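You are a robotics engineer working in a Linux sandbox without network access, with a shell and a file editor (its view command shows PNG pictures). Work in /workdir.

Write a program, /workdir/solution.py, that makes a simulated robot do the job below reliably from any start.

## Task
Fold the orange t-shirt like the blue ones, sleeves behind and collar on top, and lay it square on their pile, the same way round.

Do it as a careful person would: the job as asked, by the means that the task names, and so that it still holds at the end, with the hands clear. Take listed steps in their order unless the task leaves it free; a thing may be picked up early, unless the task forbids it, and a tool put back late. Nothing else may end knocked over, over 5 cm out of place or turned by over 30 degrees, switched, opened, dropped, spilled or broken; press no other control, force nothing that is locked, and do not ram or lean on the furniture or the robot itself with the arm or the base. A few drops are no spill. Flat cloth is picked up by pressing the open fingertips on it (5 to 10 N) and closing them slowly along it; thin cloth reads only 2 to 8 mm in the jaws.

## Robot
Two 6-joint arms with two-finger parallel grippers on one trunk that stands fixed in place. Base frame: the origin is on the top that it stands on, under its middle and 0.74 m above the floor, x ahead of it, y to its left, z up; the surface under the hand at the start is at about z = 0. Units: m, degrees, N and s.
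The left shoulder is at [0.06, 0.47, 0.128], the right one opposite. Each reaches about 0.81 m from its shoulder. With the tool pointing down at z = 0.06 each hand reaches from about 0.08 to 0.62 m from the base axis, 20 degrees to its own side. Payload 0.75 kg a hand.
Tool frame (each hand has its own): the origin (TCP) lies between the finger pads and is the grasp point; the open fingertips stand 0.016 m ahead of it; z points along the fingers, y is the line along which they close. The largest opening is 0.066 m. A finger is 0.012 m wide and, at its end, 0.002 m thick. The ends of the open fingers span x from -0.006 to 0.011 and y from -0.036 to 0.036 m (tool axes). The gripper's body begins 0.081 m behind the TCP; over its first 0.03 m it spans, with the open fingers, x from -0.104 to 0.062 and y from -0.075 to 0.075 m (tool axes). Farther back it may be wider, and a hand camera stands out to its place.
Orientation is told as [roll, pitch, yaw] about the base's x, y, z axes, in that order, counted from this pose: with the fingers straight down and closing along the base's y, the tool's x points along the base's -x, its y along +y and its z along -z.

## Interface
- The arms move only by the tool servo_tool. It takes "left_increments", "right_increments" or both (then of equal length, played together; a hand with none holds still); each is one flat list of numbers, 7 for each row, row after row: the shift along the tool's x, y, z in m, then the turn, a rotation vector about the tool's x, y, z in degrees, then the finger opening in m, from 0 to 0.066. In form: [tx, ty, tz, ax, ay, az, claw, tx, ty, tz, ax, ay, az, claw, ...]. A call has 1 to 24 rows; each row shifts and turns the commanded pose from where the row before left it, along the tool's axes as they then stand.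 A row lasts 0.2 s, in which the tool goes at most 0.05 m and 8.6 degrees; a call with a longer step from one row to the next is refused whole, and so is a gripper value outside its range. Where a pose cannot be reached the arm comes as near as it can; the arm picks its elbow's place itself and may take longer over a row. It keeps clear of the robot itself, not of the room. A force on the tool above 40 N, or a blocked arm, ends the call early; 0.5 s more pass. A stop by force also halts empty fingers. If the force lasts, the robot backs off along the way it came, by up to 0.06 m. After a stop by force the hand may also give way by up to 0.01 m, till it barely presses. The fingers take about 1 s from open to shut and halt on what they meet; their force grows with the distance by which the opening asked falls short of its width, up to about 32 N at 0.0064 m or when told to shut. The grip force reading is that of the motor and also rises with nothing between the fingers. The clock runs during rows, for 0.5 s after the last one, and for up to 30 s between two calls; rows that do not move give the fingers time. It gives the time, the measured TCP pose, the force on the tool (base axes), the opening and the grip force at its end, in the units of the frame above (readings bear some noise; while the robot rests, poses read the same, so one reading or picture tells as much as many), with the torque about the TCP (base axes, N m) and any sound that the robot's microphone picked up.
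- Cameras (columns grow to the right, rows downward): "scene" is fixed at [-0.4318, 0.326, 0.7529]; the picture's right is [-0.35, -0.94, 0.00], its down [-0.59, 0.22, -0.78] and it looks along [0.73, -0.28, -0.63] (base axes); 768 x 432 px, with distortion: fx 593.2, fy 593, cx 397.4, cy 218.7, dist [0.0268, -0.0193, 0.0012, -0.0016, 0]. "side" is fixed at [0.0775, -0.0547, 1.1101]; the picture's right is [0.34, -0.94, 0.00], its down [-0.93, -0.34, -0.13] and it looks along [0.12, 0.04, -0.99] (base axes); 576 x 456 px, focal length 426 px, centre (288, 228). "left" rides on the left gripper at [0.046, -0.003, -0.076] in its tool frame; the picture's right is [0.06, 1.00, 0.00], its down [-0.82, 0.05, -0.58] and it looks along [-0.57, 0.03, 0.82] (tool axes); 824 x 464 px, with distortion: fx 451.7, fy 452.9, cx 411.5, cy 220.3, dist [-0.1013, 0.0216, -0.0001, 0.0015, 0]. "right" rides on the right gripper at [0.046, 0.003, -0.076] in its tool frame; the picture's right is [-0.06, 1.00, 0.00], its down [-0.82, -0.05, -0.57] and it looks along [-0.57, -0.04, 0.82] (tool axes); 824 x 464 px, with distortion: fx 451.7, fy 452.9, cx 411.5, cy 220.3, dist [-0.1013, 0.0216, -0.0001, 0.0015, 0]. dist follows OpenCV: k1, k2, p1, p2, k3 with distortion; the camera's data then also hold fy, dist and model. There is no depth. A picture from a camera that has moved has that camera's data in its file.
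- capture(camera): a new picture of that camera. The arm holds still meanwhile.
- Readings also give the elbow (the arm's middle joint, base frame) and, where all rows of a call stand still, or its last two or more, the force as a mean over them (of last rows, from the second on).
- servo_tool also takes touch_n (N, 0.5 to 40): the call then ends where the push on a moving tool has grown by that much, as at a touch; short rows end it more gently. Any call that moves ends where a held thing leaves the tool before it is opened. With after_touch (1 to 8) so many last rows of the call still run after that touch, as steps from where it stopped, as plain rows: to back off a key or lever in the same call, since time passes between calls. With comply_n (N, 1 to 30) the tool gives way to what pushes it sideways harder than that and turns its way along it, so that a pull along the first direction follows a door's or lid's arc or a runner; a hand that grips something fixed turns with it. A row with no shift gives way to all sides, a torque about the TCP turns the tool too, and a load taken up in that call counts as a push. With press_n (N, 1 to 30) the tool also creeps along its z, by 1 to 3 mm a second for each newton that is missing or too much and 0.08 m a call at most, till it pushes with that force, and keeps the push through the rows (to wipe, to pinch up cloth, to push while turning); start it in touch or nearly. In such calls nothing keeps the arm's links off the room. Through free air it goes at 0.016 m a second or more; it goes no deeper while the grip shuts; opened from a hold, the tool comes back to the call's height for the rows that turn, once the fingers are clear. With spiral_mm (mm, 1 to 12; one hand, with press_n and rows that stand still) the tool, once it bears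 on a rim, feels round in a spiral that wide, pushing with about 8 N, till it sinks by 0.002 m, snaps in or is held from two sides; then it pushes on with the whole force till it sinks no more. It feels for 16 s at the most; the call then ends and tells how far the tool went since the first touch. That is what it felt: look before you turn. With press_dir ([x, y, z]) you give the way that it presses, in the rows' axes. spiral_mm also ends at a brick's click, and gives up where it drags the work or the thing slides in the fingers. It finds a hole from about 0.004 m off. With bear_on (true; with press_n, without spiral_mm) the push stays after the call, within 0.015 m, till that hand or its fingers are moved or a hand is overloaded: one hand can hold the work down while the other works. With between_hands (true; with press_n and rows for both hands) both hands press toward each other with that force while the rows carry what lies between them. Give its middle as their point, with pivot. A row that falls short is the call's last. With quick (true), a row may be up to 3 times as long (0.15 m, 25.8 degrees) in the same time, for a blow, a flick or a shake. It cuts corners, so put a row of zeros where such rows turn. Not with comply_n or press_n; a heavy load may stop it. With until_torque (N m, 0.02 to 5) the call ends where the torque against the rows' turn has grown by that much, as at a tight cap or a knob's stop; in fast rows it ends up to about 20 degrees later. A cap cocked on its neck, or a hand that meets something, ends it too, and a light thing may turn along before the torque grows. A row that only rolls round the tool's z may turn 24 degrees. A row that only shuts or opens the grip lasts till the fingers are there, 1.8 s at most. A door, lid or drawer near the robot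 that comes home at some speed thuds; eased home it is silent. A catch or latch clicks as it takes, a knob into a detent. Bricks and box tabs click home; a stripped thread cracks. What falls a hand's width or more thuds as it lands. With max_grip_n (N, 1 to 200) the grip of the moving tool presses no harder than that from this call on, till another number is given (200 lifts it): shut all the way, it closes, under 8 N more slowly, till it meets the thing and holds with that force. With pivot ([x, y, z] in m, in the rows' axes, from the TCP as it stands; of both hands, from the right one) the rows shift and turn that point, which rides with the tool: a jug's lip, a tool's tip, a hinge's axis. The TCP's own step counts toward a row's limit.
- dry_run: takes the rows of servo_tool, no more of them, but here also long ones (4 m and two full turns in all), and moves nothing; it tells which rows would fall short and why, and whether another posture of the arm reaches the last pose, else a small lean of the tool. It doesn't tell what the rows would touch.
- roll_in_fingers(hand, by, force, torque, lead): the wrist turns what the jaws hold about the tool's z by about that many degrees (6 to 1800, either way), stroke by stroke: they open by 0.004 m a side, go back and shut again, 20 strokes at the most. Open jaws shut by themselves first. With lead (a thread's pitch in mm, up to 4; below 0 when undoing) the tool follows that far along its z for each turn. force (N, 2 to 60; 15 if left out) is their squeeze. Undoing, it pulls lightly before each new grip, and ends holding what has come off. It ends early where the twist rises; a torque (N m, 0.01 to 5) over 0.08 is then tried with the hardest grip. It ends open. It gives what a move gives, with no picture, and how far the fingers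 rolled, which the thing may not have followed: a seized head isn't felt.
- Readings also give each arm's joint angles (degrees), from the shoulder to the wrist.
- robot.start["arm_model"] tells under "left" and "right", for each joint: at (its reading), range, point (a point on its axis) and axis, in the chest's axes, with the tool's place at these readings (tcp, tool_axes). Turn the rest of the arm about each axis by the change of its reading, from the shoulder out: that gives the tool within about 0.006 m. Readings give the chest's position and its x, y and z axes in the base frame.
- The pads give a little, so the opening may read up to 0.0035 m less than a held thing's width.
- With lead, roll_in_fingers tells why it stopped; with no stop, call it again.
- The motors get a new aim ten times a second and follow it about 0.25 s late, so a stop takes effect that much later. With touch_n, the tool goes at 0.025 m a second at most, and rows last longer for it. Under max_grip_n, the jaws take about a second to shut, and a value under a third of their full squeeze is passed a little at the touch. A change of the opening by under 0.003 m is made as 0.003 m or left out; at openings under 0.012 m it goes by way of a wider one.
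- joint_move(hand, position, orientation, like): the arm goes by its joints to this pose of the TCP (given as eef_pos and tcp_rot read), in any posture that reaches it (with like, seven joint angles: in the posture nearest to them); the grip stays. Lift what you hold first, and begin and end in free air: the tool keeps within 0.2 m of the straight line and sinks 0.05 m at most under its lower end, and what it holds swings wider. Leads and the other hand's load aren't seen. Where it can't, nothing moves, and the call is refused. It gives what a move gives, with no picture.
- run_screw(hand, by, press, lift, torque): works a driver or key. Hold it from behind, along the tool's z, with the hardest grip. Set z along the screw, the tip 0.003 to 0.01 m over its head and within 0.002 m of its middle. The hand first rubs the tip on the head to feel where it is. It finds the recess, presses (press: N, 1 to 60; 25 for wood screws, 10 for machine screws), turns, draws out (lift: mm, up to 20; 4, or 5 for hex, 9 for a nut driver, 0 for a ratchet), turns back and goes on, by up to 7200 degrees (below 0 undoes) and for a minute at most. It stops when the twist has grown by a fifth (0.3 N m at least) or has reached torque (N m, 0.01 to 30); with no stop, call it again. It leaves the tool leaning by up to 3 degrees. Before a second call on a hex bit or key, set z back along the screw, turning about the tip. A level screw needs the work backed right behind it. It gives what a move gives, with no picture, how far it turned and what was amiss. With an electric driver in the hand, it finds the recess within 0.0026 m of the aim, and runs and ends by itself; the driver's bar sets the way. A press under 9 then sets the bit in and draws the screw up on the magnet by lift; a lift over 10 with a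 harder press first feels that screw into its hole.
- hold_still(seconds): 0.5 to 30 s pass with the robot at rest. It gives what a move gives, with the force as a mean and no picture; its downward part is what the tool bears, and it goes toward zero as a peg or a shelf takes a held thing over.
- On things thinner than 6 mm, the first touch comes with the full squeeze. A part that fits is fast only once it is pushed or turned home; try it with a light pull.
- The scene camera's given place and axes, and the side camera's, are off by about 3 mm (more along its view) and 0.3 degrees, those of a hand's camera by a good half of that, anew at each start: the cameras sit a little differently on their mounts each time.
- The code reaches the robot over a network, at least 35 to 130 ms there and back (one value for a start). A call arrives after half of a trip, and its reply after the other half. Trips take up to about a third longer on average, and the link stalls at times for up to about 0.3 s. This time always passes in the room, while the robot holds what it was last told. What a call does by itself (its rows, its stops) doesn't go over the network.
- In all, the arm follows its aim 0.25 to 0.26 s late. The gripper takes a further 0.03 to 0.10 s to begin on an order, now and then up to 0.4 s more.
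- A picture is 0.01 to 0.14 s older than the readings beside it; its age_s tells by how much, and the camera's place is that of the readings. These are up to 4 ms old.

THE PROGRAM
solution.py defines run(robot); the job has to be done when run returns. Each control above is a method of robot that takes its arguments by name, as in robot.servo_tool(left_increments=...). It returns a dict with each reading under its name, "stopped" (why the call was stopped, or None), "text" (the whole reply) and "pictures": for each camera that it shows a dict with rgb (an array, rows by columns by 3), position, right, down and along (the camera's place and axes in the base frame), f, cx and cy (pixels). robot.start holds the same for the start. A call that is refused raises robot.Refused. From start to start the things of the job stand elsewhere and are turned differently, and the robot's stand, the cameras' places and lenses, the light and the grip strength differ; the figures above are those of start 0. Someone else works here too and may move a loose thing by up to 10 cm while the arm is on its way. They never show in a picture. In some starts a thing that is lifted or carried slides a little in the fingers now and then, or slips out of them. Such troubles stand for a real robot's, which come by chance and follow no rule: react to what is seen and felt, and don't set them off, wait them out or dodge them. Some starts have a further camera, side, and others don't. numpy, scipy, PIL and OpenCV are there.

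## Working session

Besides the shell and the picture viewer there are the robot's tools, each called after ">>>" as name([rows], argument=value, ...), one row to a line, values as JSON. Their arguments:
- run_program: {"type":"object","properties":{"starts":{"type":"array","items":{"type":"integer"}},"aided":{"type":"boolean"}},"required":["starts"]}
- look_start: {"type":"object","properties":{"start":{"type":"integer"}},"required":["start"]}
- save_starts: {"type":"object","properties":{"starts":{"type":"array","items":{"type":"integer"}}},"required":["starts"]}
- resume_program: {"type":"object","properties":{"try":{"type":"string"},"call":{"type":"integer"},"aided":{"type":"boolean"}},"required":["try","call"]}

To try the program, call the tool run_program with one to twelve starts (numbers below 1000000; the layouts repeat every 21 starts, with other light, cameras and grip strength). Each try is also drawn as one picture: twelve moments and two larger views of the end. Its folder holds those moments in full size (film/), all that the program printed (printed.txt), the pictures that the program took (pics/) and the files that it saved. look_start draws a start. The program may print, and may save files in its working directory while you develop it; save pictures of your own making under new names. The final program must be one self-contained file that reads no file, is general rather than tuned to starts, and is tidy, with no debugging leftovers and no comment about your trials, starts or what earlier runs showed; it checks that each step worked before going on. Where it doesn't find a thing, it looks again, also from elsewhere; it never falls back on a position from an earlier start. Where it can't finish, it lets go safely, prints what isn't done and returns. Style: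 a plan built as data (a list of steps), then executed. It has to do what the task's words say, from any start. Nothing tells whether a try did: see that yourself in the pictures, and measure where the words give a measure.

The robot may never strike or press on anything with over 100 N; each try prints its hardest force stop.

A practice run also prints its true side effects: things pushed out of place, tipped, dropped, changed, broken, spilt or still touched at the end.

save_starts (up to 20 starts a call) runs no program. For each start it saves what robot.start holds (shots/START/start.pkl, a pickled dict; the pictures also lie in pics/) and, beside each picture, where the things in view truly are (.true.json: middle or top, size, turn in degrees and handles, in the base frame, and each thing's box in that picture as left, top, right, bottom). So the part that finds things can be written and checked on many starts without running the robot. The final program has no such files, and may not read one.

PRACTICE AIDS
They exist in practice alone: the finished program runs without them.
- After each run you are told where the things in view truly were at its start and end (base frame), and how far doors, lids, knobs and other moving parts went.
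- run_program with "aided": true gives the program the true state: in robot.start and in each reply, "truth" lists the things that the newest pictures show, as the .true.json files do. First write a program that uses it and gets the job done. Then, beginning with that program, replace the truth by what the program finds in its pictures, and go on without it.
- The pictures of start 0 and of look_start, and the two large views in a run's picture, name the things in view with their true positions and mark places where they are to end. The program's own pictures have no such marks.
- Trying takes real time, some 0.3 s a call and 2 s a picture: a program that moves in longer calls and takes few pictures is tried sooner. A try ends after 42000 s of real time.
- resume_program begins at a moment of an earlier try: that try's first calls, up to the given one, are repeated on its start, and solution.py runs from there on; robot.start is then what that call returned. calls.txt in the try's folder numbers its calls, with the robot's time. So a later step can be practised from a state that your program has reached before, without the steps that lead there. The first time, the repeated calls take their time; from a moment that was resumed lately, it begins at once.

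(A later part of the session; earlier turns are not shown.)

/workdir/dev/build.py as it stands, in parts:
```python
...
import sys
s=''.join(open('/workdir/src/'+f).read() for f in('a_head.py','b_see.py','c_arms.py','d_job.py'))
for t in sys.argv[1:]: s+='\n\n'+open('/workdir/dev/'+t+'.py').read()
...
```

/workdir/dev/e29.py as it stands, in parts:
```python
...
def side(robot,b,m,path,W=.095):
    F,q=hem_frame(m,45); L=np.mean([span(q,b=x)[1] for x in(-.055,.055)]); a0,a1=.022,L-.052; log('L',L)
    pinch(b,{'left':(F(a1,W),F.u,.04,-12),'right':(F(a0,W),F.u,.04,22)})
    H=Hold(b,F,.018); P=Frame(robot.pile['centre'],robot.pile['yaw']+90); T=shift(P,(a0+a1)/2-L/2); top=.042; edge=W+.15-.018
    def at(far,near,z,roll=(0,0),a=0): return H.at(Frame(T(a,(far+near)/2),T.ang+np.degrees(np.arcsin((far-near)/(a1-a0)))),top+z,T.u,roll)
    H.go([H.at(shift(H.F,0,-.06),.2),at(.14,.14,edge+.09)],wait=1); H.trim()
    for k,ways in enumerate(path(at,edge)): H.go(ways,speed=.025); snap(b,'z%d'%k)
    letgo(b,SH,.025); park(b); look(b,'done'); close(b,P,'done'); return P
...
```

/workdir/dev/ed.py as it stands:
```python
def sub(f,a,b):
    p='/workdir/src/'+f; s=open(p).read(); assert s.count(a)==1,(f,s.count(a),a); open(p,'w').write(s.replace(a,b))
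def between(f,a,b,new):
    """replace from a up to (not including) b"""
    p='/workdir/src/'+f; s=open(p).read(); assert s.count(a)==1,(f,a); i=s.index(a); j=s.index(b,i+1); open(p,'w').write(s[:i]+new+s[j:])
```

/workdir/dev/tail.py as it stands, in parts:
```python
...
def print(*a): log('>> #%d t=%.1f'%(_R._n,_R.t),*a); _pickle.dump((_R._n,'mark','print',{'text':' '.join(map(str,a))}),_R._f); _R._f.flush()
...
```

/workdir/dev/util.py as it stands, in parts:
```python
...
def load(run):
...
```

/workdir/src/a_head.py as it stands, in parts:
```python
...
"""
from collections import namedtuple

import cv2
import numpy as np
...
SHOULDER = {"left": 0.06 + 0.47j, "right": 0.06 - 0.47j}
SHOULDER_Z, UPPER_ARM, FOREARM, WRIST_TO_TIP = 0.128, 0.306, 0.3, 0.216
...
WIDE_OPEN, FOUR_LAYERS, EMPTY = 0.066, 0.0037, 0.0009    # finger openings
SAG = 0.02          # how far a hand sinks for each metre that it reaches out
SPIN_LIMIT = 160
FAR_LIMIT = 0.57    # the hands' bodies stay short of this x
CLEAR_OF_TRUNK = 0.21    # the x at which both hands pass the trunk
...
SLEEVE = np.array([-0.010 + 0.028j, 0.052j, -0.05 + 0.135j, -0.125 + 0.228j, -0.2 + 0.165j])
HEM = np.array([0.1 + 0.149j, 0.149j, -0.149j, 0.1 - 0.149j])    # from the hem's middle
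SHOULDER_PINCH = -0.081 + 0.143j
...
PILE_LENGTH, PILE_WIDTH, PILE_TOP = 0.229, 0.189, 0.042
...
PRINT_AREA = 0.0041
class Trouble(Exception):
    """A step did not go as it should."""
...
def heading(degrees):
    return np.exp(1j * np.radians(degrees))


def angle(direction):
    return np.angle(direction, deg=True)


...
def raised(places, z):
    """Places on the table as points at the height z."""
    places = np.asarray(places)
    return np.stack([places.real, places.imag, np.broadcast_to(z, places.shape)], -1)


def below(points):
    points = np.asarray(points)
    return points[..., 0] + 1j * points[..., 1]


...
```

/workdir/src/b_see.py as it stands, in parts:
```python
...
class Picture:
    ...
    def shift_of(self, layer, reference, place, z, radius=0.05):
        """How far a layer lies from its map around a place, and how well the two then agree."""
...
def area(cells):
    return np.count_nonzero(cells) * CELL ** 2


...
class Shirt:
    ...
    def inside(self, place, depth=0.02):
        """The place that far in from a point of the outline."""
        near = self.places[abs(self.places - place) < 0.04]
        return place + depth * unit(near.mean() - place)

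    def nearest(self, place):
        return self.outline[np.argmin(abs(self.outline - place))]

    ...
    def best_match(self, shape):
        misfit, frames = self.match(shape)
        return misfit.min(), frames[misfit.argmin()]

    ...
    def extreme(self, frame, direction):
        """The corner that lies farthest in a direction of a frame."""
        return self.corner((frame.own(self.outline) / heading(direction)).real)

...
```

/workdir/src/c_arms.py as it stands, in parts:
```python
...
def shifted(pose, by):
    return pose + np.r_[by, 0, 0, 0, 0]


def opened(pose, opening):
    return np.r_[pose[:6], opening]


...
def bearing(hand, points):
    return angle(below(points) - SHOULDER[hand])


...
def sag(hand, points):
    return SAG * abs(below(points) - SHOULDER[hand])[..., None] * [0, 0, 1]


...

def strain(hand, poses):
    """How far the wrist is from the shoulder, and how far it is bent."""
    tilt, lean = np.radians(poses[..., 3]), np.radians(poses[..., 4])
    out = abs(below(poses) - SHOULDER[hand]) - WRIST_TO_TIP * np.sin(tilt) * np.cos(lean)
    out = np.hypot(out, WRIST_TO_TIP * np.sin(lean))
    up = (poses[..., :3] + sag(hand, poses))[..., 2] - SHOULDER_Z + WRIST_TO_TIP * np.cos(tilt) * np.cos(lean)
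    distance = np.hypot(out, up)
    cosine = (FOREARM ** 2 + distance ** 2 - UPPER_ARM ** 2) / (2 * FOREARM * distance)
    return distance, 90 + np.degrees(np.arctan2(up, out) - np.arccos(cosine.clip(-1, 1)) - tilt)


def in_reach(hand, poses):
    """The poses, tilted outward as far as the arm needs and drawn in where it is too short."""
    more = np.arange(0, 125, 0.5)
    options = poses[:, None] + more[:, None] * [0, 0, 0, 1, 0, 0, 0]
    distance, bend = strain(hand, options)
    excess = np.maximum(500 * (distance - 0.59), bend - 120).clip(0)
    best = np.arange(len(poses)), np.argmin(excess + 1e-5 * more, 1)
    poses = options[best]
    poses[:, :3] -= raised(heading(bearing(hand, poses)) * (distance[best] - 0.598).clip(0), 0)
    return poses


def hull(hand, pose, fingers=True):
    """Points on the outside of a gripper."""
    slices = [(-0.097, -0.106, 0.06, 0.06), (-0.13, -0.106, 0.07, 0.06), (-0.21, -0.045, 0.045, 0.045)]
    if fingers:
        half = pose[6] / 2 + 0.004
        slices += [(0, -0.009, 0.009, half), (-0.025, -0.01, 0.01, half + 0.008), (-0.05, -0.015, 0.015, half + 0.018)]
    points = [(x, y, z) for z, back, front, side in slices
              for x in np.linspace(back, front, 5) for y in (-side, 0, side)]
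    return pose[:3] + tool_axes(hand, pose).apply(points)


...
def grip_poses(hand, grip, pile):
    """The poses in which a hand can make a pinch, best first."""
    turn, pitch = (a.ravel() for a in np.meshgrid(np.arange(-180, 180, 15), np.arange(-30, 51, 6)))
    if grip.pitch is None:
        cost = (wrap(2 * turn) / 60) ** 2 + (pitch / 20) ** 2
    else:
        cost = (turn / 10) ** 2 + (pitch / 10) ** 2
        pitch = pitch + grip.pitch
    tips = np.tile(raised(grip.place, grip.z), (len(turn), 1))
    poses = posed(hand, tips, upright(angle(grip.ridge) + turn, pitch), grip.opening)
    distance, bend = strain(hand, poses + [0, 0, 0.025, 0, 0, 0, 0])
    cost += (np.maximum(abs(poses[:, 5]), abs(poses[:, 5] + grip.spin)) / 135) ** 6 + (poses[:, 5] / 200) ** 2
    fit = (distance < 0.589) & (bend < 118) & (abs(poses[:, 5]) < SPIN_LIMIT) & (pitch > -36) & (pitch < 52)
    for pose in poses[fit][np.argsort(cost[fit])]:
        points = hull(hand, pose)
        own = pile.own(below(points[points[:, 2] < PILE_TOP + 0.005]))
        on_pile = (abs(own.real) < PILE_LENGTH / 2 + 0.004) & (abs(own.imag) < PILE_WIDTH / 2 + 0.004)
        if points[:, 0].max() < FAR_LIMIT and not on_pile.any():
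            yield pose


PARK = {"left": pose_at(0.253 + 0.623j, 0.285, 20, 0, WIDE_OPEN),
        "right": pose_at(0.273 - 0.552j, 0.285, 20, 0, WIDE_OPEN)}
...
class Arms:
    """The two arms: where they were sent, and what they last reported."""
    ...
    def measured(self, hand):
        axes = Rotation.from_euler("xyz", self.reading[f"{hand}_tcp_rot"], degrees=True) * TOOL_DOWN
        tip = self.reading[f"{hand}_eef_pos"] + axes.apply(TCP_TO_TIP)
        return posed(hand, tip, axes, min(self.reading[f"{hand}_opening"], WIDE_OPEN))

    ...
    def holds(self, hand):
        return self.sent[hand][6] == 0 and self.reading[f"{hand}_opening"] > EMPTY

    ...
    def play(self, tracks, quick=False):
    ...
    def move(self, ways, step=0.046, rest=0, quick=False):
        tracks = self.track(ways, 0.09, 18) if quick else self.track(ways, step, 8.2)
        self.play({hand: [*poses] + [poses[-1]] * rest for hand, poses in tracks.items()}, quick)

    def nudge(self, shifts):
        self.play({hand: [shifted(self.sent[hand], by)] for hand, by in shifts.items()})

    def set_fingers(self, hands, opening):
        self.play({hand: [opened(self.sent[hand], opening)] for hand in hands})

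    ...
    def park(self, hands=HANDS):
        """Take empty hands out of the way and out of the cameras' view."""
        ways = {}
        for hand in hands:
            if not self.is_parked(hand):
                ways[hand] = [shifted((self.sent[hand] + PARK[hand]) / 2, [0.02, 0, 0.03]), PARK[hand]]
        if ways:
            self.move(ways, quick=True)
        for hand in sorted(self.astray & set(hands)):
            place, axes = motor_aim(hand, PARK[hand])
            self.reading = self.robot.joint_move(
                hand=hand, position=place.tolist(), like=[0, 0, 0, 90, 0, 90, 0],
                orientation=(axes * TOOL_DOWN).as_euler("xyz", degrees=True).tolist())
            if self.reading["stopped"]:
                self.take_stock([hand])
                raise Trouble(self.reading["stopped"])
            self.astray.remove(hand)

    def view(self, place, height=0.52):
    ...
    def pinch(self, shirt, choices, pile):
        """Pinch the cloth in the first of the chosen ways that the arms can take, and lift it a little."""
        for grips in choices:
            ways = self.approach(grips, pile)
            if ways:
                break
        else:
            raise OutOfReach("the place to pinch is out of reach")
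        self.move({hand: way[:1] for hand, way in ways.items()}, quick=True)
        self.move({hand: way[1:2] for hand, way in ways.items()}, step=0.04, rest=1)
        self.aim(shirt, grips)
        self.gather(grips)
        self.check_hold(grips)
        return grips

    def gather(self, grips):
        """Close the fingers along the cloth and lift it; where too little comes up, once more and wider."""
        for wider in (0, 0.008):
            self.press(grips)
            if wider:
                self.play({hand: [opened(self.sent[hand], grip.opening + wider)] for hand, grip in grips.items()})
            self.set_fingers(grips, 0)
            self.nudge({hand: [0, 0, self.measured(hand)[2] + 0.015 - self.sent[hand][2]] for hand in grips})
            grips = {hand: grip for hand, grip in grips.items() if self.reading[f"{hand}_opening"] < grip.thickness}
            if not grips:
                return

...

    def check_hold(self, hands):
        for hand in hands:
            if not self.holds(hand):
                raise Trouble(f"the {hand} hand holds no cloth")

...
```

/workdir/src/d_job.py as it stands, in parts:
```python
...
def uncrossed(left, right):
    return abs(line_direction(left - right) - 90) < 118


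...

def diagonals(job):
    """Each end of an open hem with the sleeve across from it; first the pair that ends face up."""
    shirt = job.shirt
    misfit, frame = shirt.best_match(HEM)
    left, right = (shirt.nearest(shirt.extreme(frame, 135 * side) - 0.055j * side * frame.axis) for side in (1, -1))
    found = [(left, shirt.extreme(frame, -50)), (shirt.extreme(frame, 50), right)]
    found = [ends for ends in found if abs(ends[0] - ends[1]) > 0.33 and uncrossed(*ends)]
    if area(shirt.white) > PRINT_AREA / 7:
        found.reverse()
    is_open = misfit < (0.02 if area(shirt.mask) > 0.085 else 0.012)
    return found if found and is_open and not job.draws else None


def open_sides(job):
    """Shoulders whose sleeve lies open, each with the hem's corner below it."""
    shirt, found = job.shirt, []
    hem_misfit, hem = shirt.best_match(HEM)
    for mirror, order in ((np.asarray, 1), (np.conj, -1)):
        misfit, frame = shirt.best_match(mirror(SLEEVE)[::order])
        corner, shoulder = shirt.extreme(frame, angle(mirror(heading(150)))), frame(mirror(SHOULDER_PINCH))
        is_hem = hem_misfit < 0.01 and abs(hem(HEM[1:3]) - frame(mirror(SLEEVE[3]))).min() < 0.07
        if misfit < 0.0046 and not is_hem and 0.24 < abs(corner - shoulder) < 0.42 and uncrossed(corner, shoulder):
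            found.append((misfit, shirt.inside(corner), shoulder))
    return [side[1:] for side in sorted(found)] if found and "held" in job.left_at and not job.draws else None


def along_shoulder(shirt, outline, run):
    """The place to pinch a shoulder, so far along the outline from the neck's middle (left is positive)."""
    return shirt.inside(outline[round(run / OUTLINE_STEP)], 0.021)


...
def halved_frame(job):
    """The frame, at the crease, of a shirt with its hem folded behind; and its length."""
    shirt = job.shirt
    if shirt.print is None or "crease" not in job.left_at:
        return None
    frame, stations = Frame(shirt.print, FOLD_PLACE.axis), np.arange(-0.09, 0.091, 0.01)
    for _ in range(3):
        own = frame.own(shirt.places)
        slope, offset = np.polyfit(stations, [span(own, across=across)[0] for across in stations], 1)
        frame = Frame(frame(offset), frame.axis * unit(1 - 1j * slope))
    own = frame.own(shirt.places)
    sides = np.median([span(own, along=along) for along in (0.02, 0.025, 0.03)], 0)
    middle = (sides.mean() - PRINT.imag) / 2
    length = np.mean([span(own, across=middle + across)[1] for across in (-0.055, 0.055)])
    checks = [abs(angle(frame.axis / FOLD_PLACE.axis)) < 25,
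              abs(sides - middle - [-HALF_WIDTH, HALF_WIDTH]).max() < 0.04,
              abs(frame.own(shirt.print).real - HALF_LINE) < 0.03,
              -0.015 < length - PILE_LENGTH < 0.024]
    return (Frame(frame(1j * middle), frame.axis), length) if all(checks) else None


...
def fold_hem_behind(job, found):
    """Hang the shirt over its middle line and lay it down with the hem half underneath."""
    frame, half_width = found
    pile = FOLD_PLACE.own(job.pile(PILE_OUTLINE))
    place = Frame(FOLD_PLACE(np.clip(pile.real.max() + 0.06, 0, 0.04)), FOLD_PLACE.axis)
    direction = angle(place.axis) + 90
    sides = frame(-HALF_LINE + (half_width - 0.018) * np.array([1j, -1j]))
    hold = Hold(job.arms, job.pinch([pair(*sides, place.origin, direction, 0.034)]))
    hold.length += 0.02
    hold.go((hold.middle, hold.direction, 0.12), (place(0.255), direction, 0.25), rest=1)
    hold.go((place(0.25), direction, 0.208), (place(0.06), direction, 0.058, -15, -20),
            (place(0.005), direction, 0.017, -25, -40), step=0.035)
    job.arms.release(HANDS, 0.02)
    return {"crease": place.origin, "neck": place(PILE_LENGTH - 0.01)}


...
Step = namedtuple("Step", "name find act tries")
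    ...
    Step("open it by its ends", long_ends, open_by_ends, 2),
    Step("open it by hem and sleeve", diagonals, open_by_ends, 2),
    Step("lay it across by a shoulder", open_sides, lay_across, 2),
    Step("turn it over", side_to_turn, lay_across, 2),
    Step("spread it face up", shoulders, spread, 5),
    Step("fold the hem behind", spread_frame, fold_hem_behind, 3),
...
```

View /workdir/view/a.png

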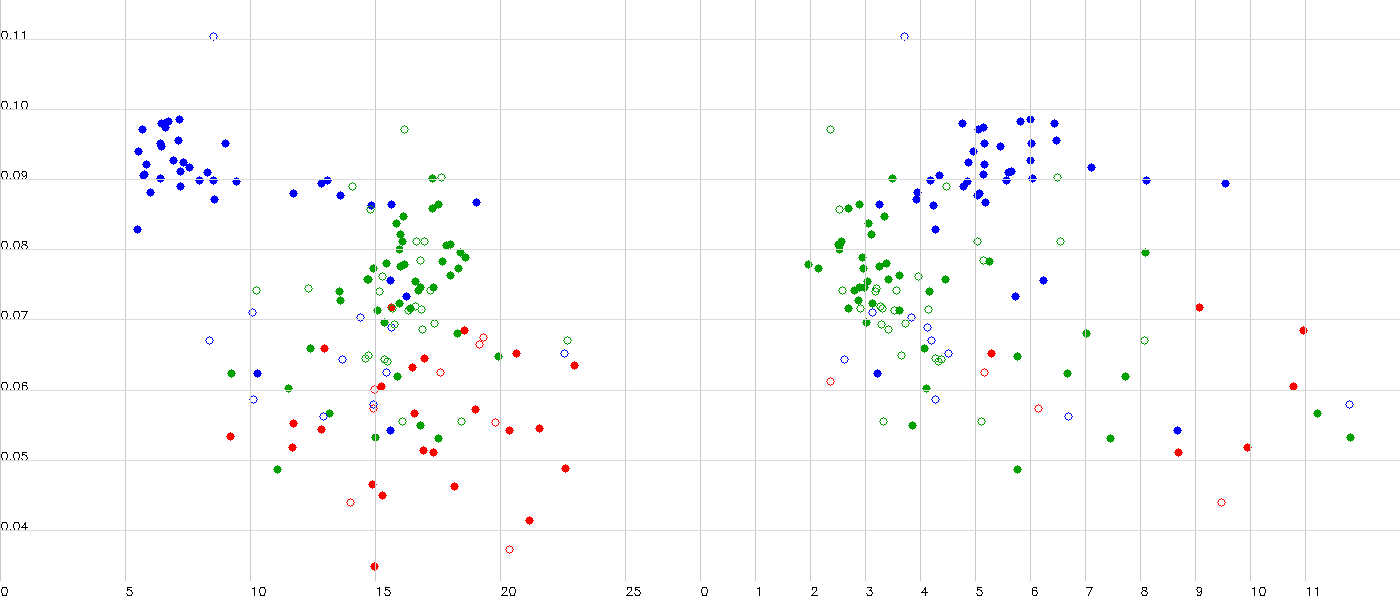

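```bash
cd /workdir; cp -r src src_072; cd dev; cat > e38.py <<'E'
from ed import *
H,B,C,D='a_head.py','b_see.py','c_arms.py','d_job.py'
# ---- arm geometry: shoulder joint
between(C,'def strain(hand, poses):','def hull(','''def strain(hand, poses):
    """How far the wrist is from the shoulder, how far it is bent, and how high the upper arm points."""
    tilt, lean = np.radians(poses[..., 3]), np.radians(poses[..., 4])
    out = abs(below(poses) - SHOULDER[hand]) - WRIST_TO_TIP * np.sin(tilt) * np.cos(lean)
    out = np.hypot(out, WRIST_TO_TIP * np.sin(lean))
    up = (poses[..., :3] + sag(hand, poses))[..., 2] - SHOULDER_Z + WRIST_TO_TIP * np.cos(tilt) * np.cos(lean)
    distance, slope = np.hypot(out, up), np.arctan2(up, out)
    forearm, upper_arm = (np.arccos(((near ** 2 + distance ** 2 - far ** 2) / (2 * near * distance)).clip(-1, 1))
                          for near, far in ((FOREARM, UPPER_ARM), (UPPER_ARM, FOREARM)))
    return distance, 90 + np.degrees(slope - forearm - tilt), np.degrees(slope + upper_arm)


def in_reach(hand, poses):
    """The poses, tilted outward as far as the arm needs and drawn in where it is too short."""
    more = np.arange(0, 125, 0.5)
    options = poses[:, None] + more[:, None] * [0, 0, 0, 1, 0, 0, 0]
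    distance, bend, upper_arm = strain(hand, options)
    too_low = (LOWEST_UPPER_ARM - upper_arm) * (options[..., 2] < PILE_TOP) * (options[..., 3] < 60)
    excess = np.max([500 * (distance - 0.59), bend - 120, too_low], 0).clip(0)
    best = np.arange(len(poses)), np.argmin(excess + 1e-5 * more, 1)
    poses = options[best]
    poses[:, :3] -= raised(heading(bearing(hand, poses)) * (distance[best] - 0.598).clip(0), 0)
    return poses


''')
sub(H,'SPIN_LIMIT = 160\n','SPIN_LIMIT, LOWEST_UPPER_ARM = 160, 22\n')
sub(C,'''    distance, bend = strain(hand, poses + [0, 0, 0.025, 0, 0, 0, 0])
''','''    distance, bend, upper_arm = strain(hand, poses + [0, 0, 0.025, 0, 0, 0, 0])
    cost += ((LOWEST_UPPER_ARM + 9 - upper_arm).clip(0) / 3) ** 2
''')
sub(C,'''self.play({hand: [shifted(self.sent[hand], by)] for hand, by in shifts.items()})''',
'''self.play({hand: in_reach(hand, shifted(self.sent[hand], by)[None]) for hand, by in shifts.items()})''')
# ---- park
sub(C,'''        if ways:
            self.move(ways, quick=True)
        for hand in sorted''','''        if ways:
            with suppress(Trouble):    # hands that are stopped go on by their joints
                self.move(ways, quick=True)
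        for hand in sorted''')
sub(C,'''            self.astray.remove(hand)
''','''            self.sent[hand] = PARK[hand]
            self.astray.remove(hand)
''')
sub(H,'from collections import namedtuple\n','from collections import namedtuple\nfrom contextlib import suppress\n')
# ---- pinch
sub(C,'self.gather(grips)\n','self.gather(shirt, grips)\n')
between(C,'    def gather(self, grips):','    def check_hold(','''    def gather(self, shirt, grips):
        """Close the fingers along the cloth and lift it; where too little comes up, again, wider and harder."""
        for attempt, force in enumerate((10, 14, 17)):
            if attempt:
                self.reopen(shirt, grips)
            self.press(grips, force)
            self.set_fingers(grips, 0)
            self.nudge({hand: [0, 0, self.measured(hand)[2] + 0.015 - self.sent[hand][2]] for hand in grips})
            grips = {hand: grip for hand, grip in grips.items()
                     if self.reading[f"{hand}_opening"] < (EMPTY if attempt else grip.thickness)}
            if not grips:
                return

    def reopen(self, shirt, grips):
        """Set down what was pinched and open the fingers; empty ones move further onto the cloth."""
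        tracks = {}
        for hand, grip in grips.items():
            inward = 0 if self.holds(hand) else shirt.inside(grip.place, 0.009) - grip.place
            pose = in_reach(hand, shifted(self.sent[hand], raised(inward, -0.006))[None])[0]
            tracks[hand] = [pose, opened(pose, grip.opening + 0.008)]
        self.play(tracks)

    def aim(self, shirt, grips):
        """Bring the fingertips over their places; on the table, as the hands' own cameras see the cloth."""
        aims, agreements = {hand: grip.place for hand, grip in grips.items()}, []
        for hand in [hand for hand, grip in grips.items() if grip.z == 0]:
            picture = self.picture(hand)
            shift, agreement = picture.shift_of(picture.orange, shirt.seen, aims[hand], 0.005)
            aims[hand] += shift * np.interp(agreement, [0.78, 0.9], [0, 1])    # raised cloth misleads
            agreements.append(agreement)
        if max(agreements, default=1) < 0.55:
            raise Trouble("the shirt no longer lies as it was seen")
        for _ in range(3):
            errors = {hand: aim - below(self.measured(hand)) for hand, aim in aims.items()}
            if max(map(abs, errors.values())) < 0.003:
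                break
            self.nudge({hand: raised(error, -0.004) for hand, error in errors.items()})

    def press(self, grips, force):
        """Lower the open fingertips until they press on the cloth; on the soft pile, harder."""
        self.move({hand: [shifted(self.sent[hand], [0, 0, grip.z - 0.002 - self.measured(hand)[2]])]
                   for hand, grip in grips.items()}, step=0.015)
        for _ in range(6):
            shifts = {}
            for hand, grip in grips.items():
                missing = force + 3 * (grip.z > 0) - self.reading[f"{hand}_wrist_force"][2]
                give = abs(below(self.sent[hand]) - SHOULDER[hand]) ** 2 / 280
                if missing > 2.5:
                    shifts[hand] = [0, 0, -np.clip(missing * give + 0.001, 0.003, 0.012)]
            if not shifts:
                break
            self.nudge(shifts)

''')
# ---- hem and sleeve
between(D,'def diagonals(job):','def along_shoulder(','''def diagonals(job):
    """Each end of an open hem with the sleeve across from it; first the pair that ends face up."""
    shirt = job.shirt
    misfit, frame = shirt.best_match(HEM)
    hem = [shirt.nearest(shirt.extreme(frame, 135 * side) - 0.055j * side * frame.axis) for side in (1, -1)]
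    sleeves = [shirt.inside(shirt.extreme(frame, 50 * side), 0.012) for side in (1, -1)]
    found = [ends for ends in ((hem[0], sleeves[1]), (sleeves[0], hem[1]))
             if abs(ends[0] - ends[1]) > 0.32 and uncrossed(*ends)]
    if area(shirt.white) > PRINT_AREA / 7:
        found.reverse()
    return found if found and misfit < 0.0139 and area(shirt.mask) > 0.082 and not job.draws else None


def open_sides(job):
    """Shoulders whose sleeve lies open, each with the hem's corner below it."""
    shirt, found = job.shirt, []
    for mirror, order in ((np.asarray, 1), (np.conj, -1)):
        misfit, frame = shirt.best_match(mirror(SLEEVE)[::order])
        corner, shoulder = shirt.extreme(frame, angle(mirror(heading(150)))), frame(mirror(SHOULDER_PINCH))
        if misfit < 0.0082 and 0.24 < abs(corner - shoulder) < 0.42 and uncrossed(corner, shoulder):
            found.append((misfit, shirt.inside(corner), shoulder))
    return [side[1:] for side in sorted(found)] if found and "held" in job.left_at and not job.draws else None


''')
sub(D,'- 90) < 118','- 90) < 124')
sub(D,'''    Step("open it by hem and sleeve", diagonals, open_by_ends, 2),
    Step("lay it across by a shoulder", open_sides, lay_across, 2),
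''','''    Step("lay it across by a shoulder", open_sides, lay_across, 2),
    Step("open it by hem and sleeve", diagonals, open_by_ends, 2),
''')
sub(D,'-0.015 < length - PILE_LENGTH','-0.019 < length - PILE_LENGTH')
sub(D,'pile.real.max() + 0.06, 0, 0.04)), FOLD','pile.real.max() + 0.06, 0, 0.018)), FOLD')
E
python3 e38.py; cd ..; python3 dev/build.py; cat > /tmp/j2.py <<'E'
import sys,pickle; sys.path.insert(0,'/workdir'); sys.path.insert(0,'/workdir/dev')
from util import *
import solution as S
S.np.set_printoptions(precision=3,suppress=True)
for run,ns in (('2107',(190,191,192,205,206,207,234,235)),('2105',(213,214,215,216,217))):
    for n,name,kw,d in load('/workdir/runs/072_start'+run):
        if name=='servo_tool' and n in ns:
            a=S.Arms.__new__(S.Arms); a.reading=d; m=a.measured('right')
            print(run,n,m,'model',np.round(S.strain('right',S.shifted(m,-S.sag('right',m))),3),'joints',d['right_joint angles'],d['right_wrist_force'])
E
python3 /tmp/j2.py; cd dev; python3 t36.py 072 | head -12; python3 - <<'E'
import sys,pickle,numpy as np; sys.path.insert(0,'/workdir')
import solution as S
R=pickle.load(open('/tmp/pinches.pkl','rb'))
for x in R:
    p=np.r_[x['p']-x['e']/1000,x['a'],0]; u=S.strain(x['h'],p)[2]
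    if u<28: print(x['run'],x['n'],x['step'][:10],x['h'][0],x['p'],x['a'],'%.1f'%u,end=' | ')
E
```

```text
2107 192 [ 0.505  0.118  0.06  42.325  9.625 11.042  0.031] model [ 0.602 49.485 15.174] joints [49.5, 65.7, 0.0, 20.1, 14.8, 53.4, -22.6] [-1.7, -0.7, -2.0]
2107 206 [ 0.503  0.118  0.049 41.564  9.826 11.548  0.029] model [ 0.602 49.398 14.307] joints [49.5, 66.9, 0.0, 19.5, 15.0, 53.6, -23.3] [-22.6, -26.0, 8.4]
2107 207 [ 0.503  0.118  0.062 42.054  9.965 11.502  0.029] model [ 0.602 50.074 15.295] joints [49.5, 65.5, 0.0, 20.0, 15.2, 53.9, -23.3] [-10.5, -11.7, 0.8]
2107 235 [ 0.503  0.119  0.061 42.161  9.95  11.551  0.032] model [ 0.602 50.282 14.772] joints [49.5, 66.9, 0.0, 17.5, 15.0, 55.0, -23.0] [-23.4, -27.2, 11.1]
2105 215 [ 0.397  0.191  0.03  44.324 16.191 15.177  0.029] model [ 0.602 44.152 11.015] joints [57.3, 69.7, 0.0, 19.6, 26.3, 50.9, -36.9] [-14.2, -22.1, 7.3]
2105 216 [ 0.397  0.193  0.039 45.079 16.181 15.438  0.029] model [ 0.603 44.585 11.108] joints [57.4, 69.7, 0.0, 18.3, 26.1, 51.3, -36.8] [-14.3, -20.9, 6.9]
2105 217 [ 0.396  0.195  0.032 45.248 15.971 14.982  0.029] model [ 0.602 43.212 10.887] joints [57.6, 69.8, 0.0, 19.4, 26.4, 49.9, -36.9] [-2.6, -4.0, 5.5]
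486
0 0.3 ok 72 err [ 5.  8. 10.] F [ 9.32 15.25 20.69] z [1.  2.  4.9]
0.3 0.4 ok 85 err [ 6.  9. 11.] F [ 8.9 11.9 15.9] z [0. 2. 4.]
0.3 0.4 MISS 3 err [7.2 8.  8.8] F [ 9.68 10.8  12.72] z [1.2 2.  3.6]
0.4 0.5 ok 72 err [ 8.  9. 12.] F [ 8.43 10.25 12.68] z [0. 3. 6.]
0.5 0.6 ok 69 err [ 6.8 11.  14. ] F [ 8.1 10.3 11.9] z [-1.   3.   6.2]
0.5 0.6 MISS 2 err [ 6.5  8.5 10.5] F [8.72 9.2  9.68] z [-0.5  1.5  3.5]
0.6 0.65 ok 72 err [ 9. 13. 16.] F [ 8.1   9.45 11.98] z [0.  4.  7.9]
0.6 0.65 MISS 6 err [ 9.5 12.  15.5] F [ 8.5   9.15 10.9 ] z [5. 7. 8.]
0.65 0.9 ok 59 err [11.8 16.  20. ] F [ 7.9  9.5 10.8] z [ 0.6  7.  12. ]
0.65 0.9 MISS 5 err [12.4 14.  16.2] F [10.5  10.9  11.42] z [4.4 6.  7. ]
2100 53 open it by hem 1 r [0.501 0.042 0.007] [ 30. -26. -40.] [-0. -3. 13.] [ 3.3  9.5 11. ] 0.0 0.0
2100 32 open it by r [ 0.503 -0.05   0.004] [ 10. -21. -60.] 21.7 | 2100 53 open it by r [0.501 0.042 0.007] [ 30. -26. -40.] 17.5 | 2100 58 open it by r [0.501 0.043 0.006] [ 30. -26. -41.] 17.1 | 2100 76 open it by r [0.492 0.042 0.006] [ 28. -26. -41.] 17.4 | 2100 80 open it by r [0.492 0.042 0.006] [ 28. -26. -41.] 18.2 | 2100 115 open it by r [ 0.519 -0.047  0.005] [ 19. -24. -48.] 25.3 | 2100 135 lay it acr l [ 0.461  0.027 -0.001] [ 5.  3. 33.] 21.5 | 2100 135 lay it acr r [0.176 0.115 0.006] [  5. -10. -61.] 23.4 | 2100 156 open it by r [0.44  0.019 0.006] [13. 20. 57.] 23.0 | 2100 212 open it by r [ 0.524 -0.043  0.004] [ 16. -18. -47.] 23.4 | 2100 266 open it by r [ 0.498 -0.047  0.005] [12. 14. 48.] 27.0 | 2100 287 open it by r [0.534 0.029 0.005] [ 32. -20. -28.] 18.3 | 2100 292 open it by r [0.533 0.029 0.005] [ 32. -20. -28.] 18.4 | 2100 345 open it by r [ 0.499 -0.036  0.004] [14. 12. 40.] 26.6 | 2100 401 open it by r [ 0.513 -0.053  0.006] [ 12. -14. 132.]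 24.9 | 2100 455 open it by r [ 0.517 -0.063  0.006] [ 15. -20. 127.] 27.6 | 2100 493 open it by r [ 0.502 -0.042  0.004] [13. 13. 43.] 25.9 | 2100 515 lay it acr r [0.2   0.227 0.009] [ 41. -12. -13.] 22.6 | 2100 536 spread it  l [0.466 0.007 0.003] [10.  8. 37.] 22.3 | 2100 578 lay it on  r [0.178 0.193 0.011] [ 27. -21. -35.] 19.3 | 2101 67 open it by r [ 0.53  -0.055  0.004] [ 17. -18. 134.] 25.6 | 2101 88 lay it acr r [ 0.21   0.12  -0.003] [ 10.  -5. -26.] 25.8 | 2101 108 spread it  l [0.487 0.007 0.007] [13.  7. 34.] 22.9 | 2101 152 lay it on  r [0.183 0.16  0.   ] [ 22. -16. -34.] 26.0 | 2101 207 open it by r [ 0.498 -0.038  0.   ] [ 12. -13. -46.] 23.9 | 2101 280 open it by r [ 0.52  -0.053  0.004] [ 16. -26. 123.] 23.7 | 2101 336 open it by r [ 0.509 -0.06   0.005] [ 10. -15. 127.] 25.0 | 2101 358 lay it acr l [0.514 0.029 0.009] [  15.   14. -133.] 22.4 | 2101 358 lay it acr r [ 0.202  0.098 -0.001] [  4. -11. -71.] 26.2 | 2101 380 turn it ov r [ 0.459  0.015 -0.003] [17.  9. 28.] 27.1 | 2101 402 spread it  l [ 0.434 -0.004  0.004] [ 6.  4. 34.] 21.8 | 2101 446 lay it on  r [0.172 0.192 0.002] [ 32. -24. -33.] 22.7 | 2101 493 spread it  r [ 0.446  0.064 -0.004] [24.  7. 16.] 24.5 | 2101 537 lay it on  r [0.182 0.158 0.   ] [ 22. -16. -35.] 26.7 | 2101 602 open it by r [ 0.534 -0.075  0.004] [ 14. -20. 126.] 24.5 | 2102 36 open it by r [ 0.489 -0.052  0.004] [ 10. -15. -57.] 27.7 | 2102 97 open it by r [ 0.499 -0.068  0.004] [  9. -16. 120.] 27.5 | 2102 117 lay it acr l [0.497 0.036 0.003] [   9.    9. -135.] 20.4 | 2102 117 lay it acr r [0.245 0.11  0.007] [ 10. -15. -54.] 24.3 | 2102 138 turn it ov r [0.476 0.036 0.005] [22. 10. 24.] 24.1 | 2102 159 spread it  l [ 0.462 -0.01   0.005] [13.  7. 32.] 23.1 | 2102 200 lay it on  r [0.179 0.179 0.009] [ 27. -20. -33.]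 24.1 | 2102 253 spread it  r [0.42  0.079 0.007] [23.  9. 21.] 24.6 | 2102 274 spread it  r [0.479 0.06  0.006] [29. 11. 19.] 23.8 | 2102 295 spread it  r [0.47  0.041 0.006] [24.  6. 14.] 26.2 | 2102 317 open it by r [0.161 0.097 0.007] [ -0.  -0. -24.] 24.2 | 2102 341 open it by r [0.163 0.086 0.007] [ -1.  -0. -25.] 26.7 | 2102 378 open it by r [ 0.487 -0.051  0.005] [10. 15. 52.] 27.2 | 2102 398 lay it acr r [0.184 0.139 0.007] [ 15. -10. -33.] 26.3 | 2102 419 turn it ov r [0.494 0.032 0.007] [23.  7. 15.] 21.4 | 2102 440 spread it  l [ 0.418 -0.035  0.007] [10.  7. 34.] 22.1 | 2102 444 spread it  l [ 0.417 -0.038  0.005] [11.  7. 34.] 23.5 | 2102 464 spread it  l [ 0.407 -0.051  0.007] [12.  7. 35.] 23.1 | 2102 468 spread it  l [ 0.402 -0.05   0.005] [11.  7. 35.] 21.9 | 2102 486 spread it  l [ 0.403 -0.064  0.007] [15. 10. 33.] 22.7 | 2102 490 spread it  l [ 0.397 -0.067  0.005] [15. 10. 33.] 23.0 | 2102 508 spread it  l [ 0.402 -0.076  0.007] [17. 10. 32.] 21.9 | 2102 511 spread it  l [ 0.395 -0.075  0.005] [16. 10. 33.] 21.2 | 2102 529 spread it  l [ 0.446 -0.008  0.006] [11. 14. 51.] 24.2 | 2102 564 open it by r [ 0.495 -0.068  0.004] [ 8.  8. 41.] 27.2 | 2102 602 open it by r [ 0.499 -0.051  0.004] [ 11. -22. -62.] 23.2 | 2104 31 open it by r [ 0.497 -0.038  0.003] [  9. -15. -58.] 19.9 | 2104 52 open it by r [0.482 0.049 0.005] [ 26. -21. -42.] 19.0 | 2104 75 open it by r [0.473 0.046 0.004] [ 23. -21. -41.] 17.9 | 2104 96 lay it acr r [0.192 0.143 0.006] [ 16.  -8. -25.] 26.7 | 2104 117 spread it  l [ 0.468 -0.04   0.011] [23. 11. 34.] 22.1 | 2104 161 lay it on  r [0.168 0.193 0.009] [ 27. -21. -35.] 20.3 | 2105 30 open it by r [ 0.483 -0.065  0.004] [ 3.  5. 56.] 24.6 | 2105 51 open it by r [0.527 0.046 0.005] [ 34. -21. -32.] 18.4 | 2105 71 lay it acr r [0.176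 0.135 0.006] [ 14. -11. -35.] 27.1 | 2105 92 spread it  l [0.472 0.047 0.003] [ 4.  4. 41.] 24.6 | 2105 113 fold the h r [0.306 0.044 0.004] [-1.  0. 20.] 24.9 | 2105 134 lay it on  r [0.155 0.182 0.01 ] [ 27. -20. -33.] 24.7 | 2105 154 take it ba l [ 0.308 -0.208  0.049] [ 46. -14. -13.] 24.1 | 2105 177 spread it  r [0.452 0.104 0.01 ] [31.  0.  0.] 20.7 | 2105 196 fold the h r [0.353 0.02  0.004] [-1. -0. 37.] 24.3 | 2105 218 spread it  r [0.395 0.2   0.016] [61. 16. 15.] 10.8 | 2105 242 spread it  r [0.466 0.099 0.01 ] [35. 10. 14.] 22.0 | 2105 263 open it by r [0.162 0.209 0.008] [ 32. -19. -28.] 20.9 | 2105 285 lay it acr l [ 0.538 -0.004  0.005] [29. 22. 33.] 20.8 | 2105 285 lay it acr r [0.201 0.122 0.006] [ 10. -22. -65.] 22.8 | 2105 305 spread it  l [0.46  0.013 0.003] [ 9.  7. 39.] 25.0 | 2105 346 spread it  r [0.438 0.158 0.014] [47. 20. 17.] 15.8 | 2105 366 open it by r [0.142 0.12  0.009] [  5.  -3. -29.] 24.6 | 2105 385 draw the s l [ 0.497 -0.     0.003] [ 17.  -7. -23.] 23.2 | 2105 403 open it by r [ 0.499 -0.05   0.004] [  9. -16. 120.] 23.1 | 2105 424 lay it acr r [0.2   0.089 0.005] [ -0.  -6. -85.] 24.3 | 2105 446 spread it  l [0.464 0.048 0.003] [ 4.  4. 39.] 27.0 | 2105 466 fold the h r [0.331 0.039 0.004] [-0. -0. 31.] 24.1 | 2105 486 lay it on  r [0.149 0.17  0.009] [ 24. -15. -31.] 27.4 | 2105 506 take it ba l [ 0.315 -0.209  0.05 ] [ 47. -13. -12.] 24.2 | 2105 528 spread it  r [0.445 0.078 0.009] [24.  7. 15.] 21.2 | 2105 549 spread it  r [0.489 0.05  0.009] [28. 14. 24.] 23.4 | 2105 591 lay it acr r [0.216 0.107 0.008] [  8. -16. -59.] 25.9 | 2105 610 open it by r [0.458 0.029 0.008] [18. 24. 50.] 20.5 | 2107 30 open it by r [ 0.49  -0.038  0.005] [ 8.  8. 43.] 22.4 | 2107 53 open it by r [0.519 0.042 0.015] [ 32. -23. -34.] 18.7 | 2107 110 open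 it by r [ 0.485 -0.062  0.006] [ 3.  5. 59.] 23.5 | 2107 131 lay it acr r [0.222 0.124 0.009] [ 11.  -5. -24.] 25.2 | 2107 153 turn it ov r [0.499 0.061 0.012] [34. 13. 19.] 23.4 | 2107 252 open it by r [0.128 0.121 0.008] [  3.  -5. -52.] 21.8 | 2107 272 open it by r [0.462 0.025 0.008] [17. 18. 47.] 22.1 | 2107 307 open it by r [ 0.534 -0.049  0.011] [ 16. -19. 129.] 21.7 | 2107 340 open it by r [ 0.515 -0.047  0.007] [11.  9. 47.] 23.4 | 2107 361 lay it acr r [0.198 0.128 0.009] [ 10.  -6. -31.] 24.6 | 2107 382 turn it ov r [0.499 0.065 0.012] [30.  8. 13.] 20.4 | 2107 402 spread it  l [0.462 0.01  0.005] [10.  6. 28.] 24.8 | 2107 423 fold the h r [0.324 0.061 0.006] [ 5.  3. 26.] 25.4 | 2108 31 open it by r [ 0.479 -0.086 -0.   ] [ 0. -0. 83.] 27.0 | 2108 52 lay it acr r [ 0.177  0.157 -0.002] [ 16.  -7. -23.] 23.2 | 2108 96 spread it  r [ 0.49   0.071 -0.006] [35.  9. 13.] 23.2 | 2108 118 spread it  r [ 0.481  0.056 -0.006] [29. 10. 18.] 23.7 | 2108 140 fold the h r [ 0.322  0.032 -0.001] [-0.  0. 24.] 27.6 | 2108 265 open it by r [ 0.482 -0.06  -0.004] [ 6. 10. 52.] 26.0 | 2108 317 open it by r [ 0.494 -0.071  0.001] [  4. -11. 112.] 23.7 | 2108 380 open it by r [ 0.496 -0.107  0.004] [ -1. -12.  89.] 25.1 | 2108 401 open it by r [ 0.538 -0.004  0.004] [ 28. -24. -37.] 19.7 | 2108 406 open it by r [ 0.537 -0.003  0.002] [ 28. -24. -37.] 19.7 | 2108 424 open it by r [0.511 0.001 0.003] [ 22. -21. -40.] 20.1 | 2108 460 open it by r [ 0.502 -0.082  0.002] [  6. -11. 119.] 27.1 | 2108 480 lay it acr r [ 0.185  0.12  -0.001] [ 10.  -6. -32.] 27.6 | 2108 502 turn it ov r [ 0.484  0.011 -0.005] [22.  8. 18.] 27.4 | 2108 524 spread it  l [ 0.408 -0.006  0.002] [ 5.  3. 32.] 26.2 | 2108 547 spread it  r [ 0.501  0.075 -0.006] [48.  6.  6.] 27.2 | 2108 589 spread it  r [ 0.47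   0.046 -0.005] [25. 18. 33.] 22.2 | 2111 29 open it by r [ 0.489 -0.068  0.001] [  3. -12. 106.] 23.4 | 2111 49 lay it acr r [0.156 0.136 0.004] [ 11.  -5. -27.] 25.8 | 2111 104 open it by r [ 0.513 -0.059  0.003] [ 10. -15. 123.] 23.6 | 2111 124 lay it acr r [0.215 0.117 0.004] [ 11.  -5. -25.] 27.8 | 2111 144 turn it ov r [0.493 0.024 0.009] [21. 12. 29.] 21.6 | 2111 164 spread it  l [0.464 0.019 0.003] [ 9.  8. 37.] 25.3 | 2111 184 spread it  r [0.508 0.121 0.009] [45. -2. -2.] 16.4 | 2111 204 spread it  r [0.497 0.109 0.012] [41. 14. 15.] 17.1 | 2111 248 open it by r [ 0.501 -0.072  0.003] [  5. -11. 118.] 24.3 | 2111 267 open it by r [0.498 0.035 0.01 ] [25. 18. 33.] 20.0 | 2111 291 lay it acr r [0.225 0.169 0.01 ] [25. 17. 31.] 23.6 | 2111 353 lay it on  r [0.148 0.175 0.006] [ 23. -15. -32.] 25.3 | 2111 410 open it by r [ 0.505 -0.113  0.003] [  3. -24.  97.] 26.8 | 2111 446 open it by r [ 0.493 -0.058  0.001] [  6. -17. 108.] 23.4 | 2111 466 open it by r [0.507 0.042 0.005] [ 27. -14. -25.] 20.1 | 2111 524 lay it acr r [0.197 0.117 0.004] [  6.  -2. -17.] 23.8 | 2111 544 turn it ov r [ 0.49  -0.004  0.007] [15. 10. 33.] 23.1 | 2111 592 spread it  r [0.516 0.097 0.011] [42.  9.  9.] 19.0 | 2112 35 open it by r [ 0.499 -0.034 -0.001] [13. 13. 42.] 24.9 | 2112 55 open it by r [0.538 0.044 0.01 ] [ 39. -25. -30.] 16.4 | 2112 93 open it by r [ 0.545 -0.055  0.009] [ 20. -31. -55.] 17.2 | 2112 97 open it by r [ 0.546 -0.053  0.009] [ 20. -31. -55.] 17.1 | 2112 157 open it by r [ 0.505 -0.048  0.003] [12. 13. 44.] 25.4 | 2112 177 lay it acr r [0.187 0.126 0.003] [ 10.  -6. -31.] 25.9 | 2112 198 spread it  l [0.487 0.031 0.003] [10.  7. 37.] 24.3 | 2112 244 lay it on  r [0.165 0.189 0.011] [ 27. -21. -35.] 22.1 | 2112 267 take it ba l [ 0.165 -0.201  0.041] [ 32. -18.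 -25.] 25.0 | 2112 292 spread it  r [ 0.482  0.093 -0.001] [39. 19. 21.] 20.0 | 2112 313 spread it  r [0.481 0.046 0.001] [23.  5. 10.] 21.4 | 2112 373 open it by r [ 0.505 -0.054  0.005] [ 10. -15. 125.] 25.1 | 2112 394 open it by r [0.515 0.049 0.007] [ 32. -19. -28.] 17.7 | 2112 414 lay it acr r [0.18  0.177 0.005] [ 23.  -8. -19.] 24.9 | 2112 437 turn it ov r [ 0.483  0.012 -0.001] [21. 13. 30.] 26.3 | 2112 457 spread it  l [ 0.451 -0.033  0.006] [16. 10. 32.] 22.4 | 2112 498 lay it on  r [0.166 0.171 0.009] [ 22. -15. -32.] 25.1 | 2112 544 spread it  r [0.446 0.064 0.001] [24.  5. 12.] 25.3 | 2112 566 fold the h r [0.332 0.035 0.001] [-0. -0. 30.] 26.7 | 2112 587 lay it on  r [0.156 0.199 0.012] [ 33. -24. -33.] 23.6 | 2118 31 open it by r [ 0.489 -0.054  0.004] [ 4.  5. 51.] 21.9 | 2118 52 open it by r [0.526 0.029 0.007] [ 30. -21. -32.] 18.0 | 2118 102 open it by r [ 0.499 -0.06   0.006] [ 9.  8. 43.] 26.8 | 2118 140 open it by r [ 0.493 -0.047  0.005] [ 8.  9. 50.] 23.2 | 2118 161 lay it acr r [0.177 0.114 0.005] [  4. -17. -75.] 21.2 | 2118 181 spread it  l [0.443 0.019 0.004] [ 4.  4. 42.] 23.6 | 2118 205 fold the h r [0.321 0.047 0.003] [-0.  0. 27.] 23.6 | 2118 224 lay it on  r [0.158 0.174 0.007] [ 22. -16. -34.] 23.1 | 2119 31 open it by r [ 0.476 -0.061  0.002] [ 2.  6. 66.] 24.1 | 2119 52 open it by r [0.531 0.033 0.007] [ 31. -19. -28.] 17.9 | 2119 56 open it by r [0.531 0.029 0.007] [ 31. -19. -27.] 18.5 | 2119 73 open it by r [0.511 0.03  0.008] [ 26. -16. -31.] 20.0 | 2119 97 lay it acr r [0.16  0.181 0.008] [ 21. -11. -24.] 21.0 | 2119 117 spread it  l [0.471 0.021 0.003] [ 9.  7. 38.] 24.5 | 2119 167 lay it on  r [0.167 0.174 0.01 ] [ 23. -15. -31.] 24.8 | 2120 30 open it by r [ 0.499 -0.057  0.002] [  8. -17. 117.] 23.3 | 2120 52 open it by r [0.519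 0.036 0.003] [ 32. -23. -35.] 17.9 | 2120 72 lay it acr r [0.192 0.126 0.002] [ 10.  -6. -30.] 25.1 | 2120 113 spread it  r [0.481 0.063 0.006] [28. 11. 20.] 21.7 | 2120 137 spread it  r [0.486 0.049 0.006] [28. 12. 20.] 23.9 | 2120 161 spread it  r [0.492 0.066 0.005] [30.  5.  9.] 21.4 | 2120 185 spread it  r [0.482 0.058 0.005] [29. 11. 18.] 23.6 | 2120 234 lay it on  r [0.158 0.181 0.004] [ 27. -21. -34.] 24.1 | 
```

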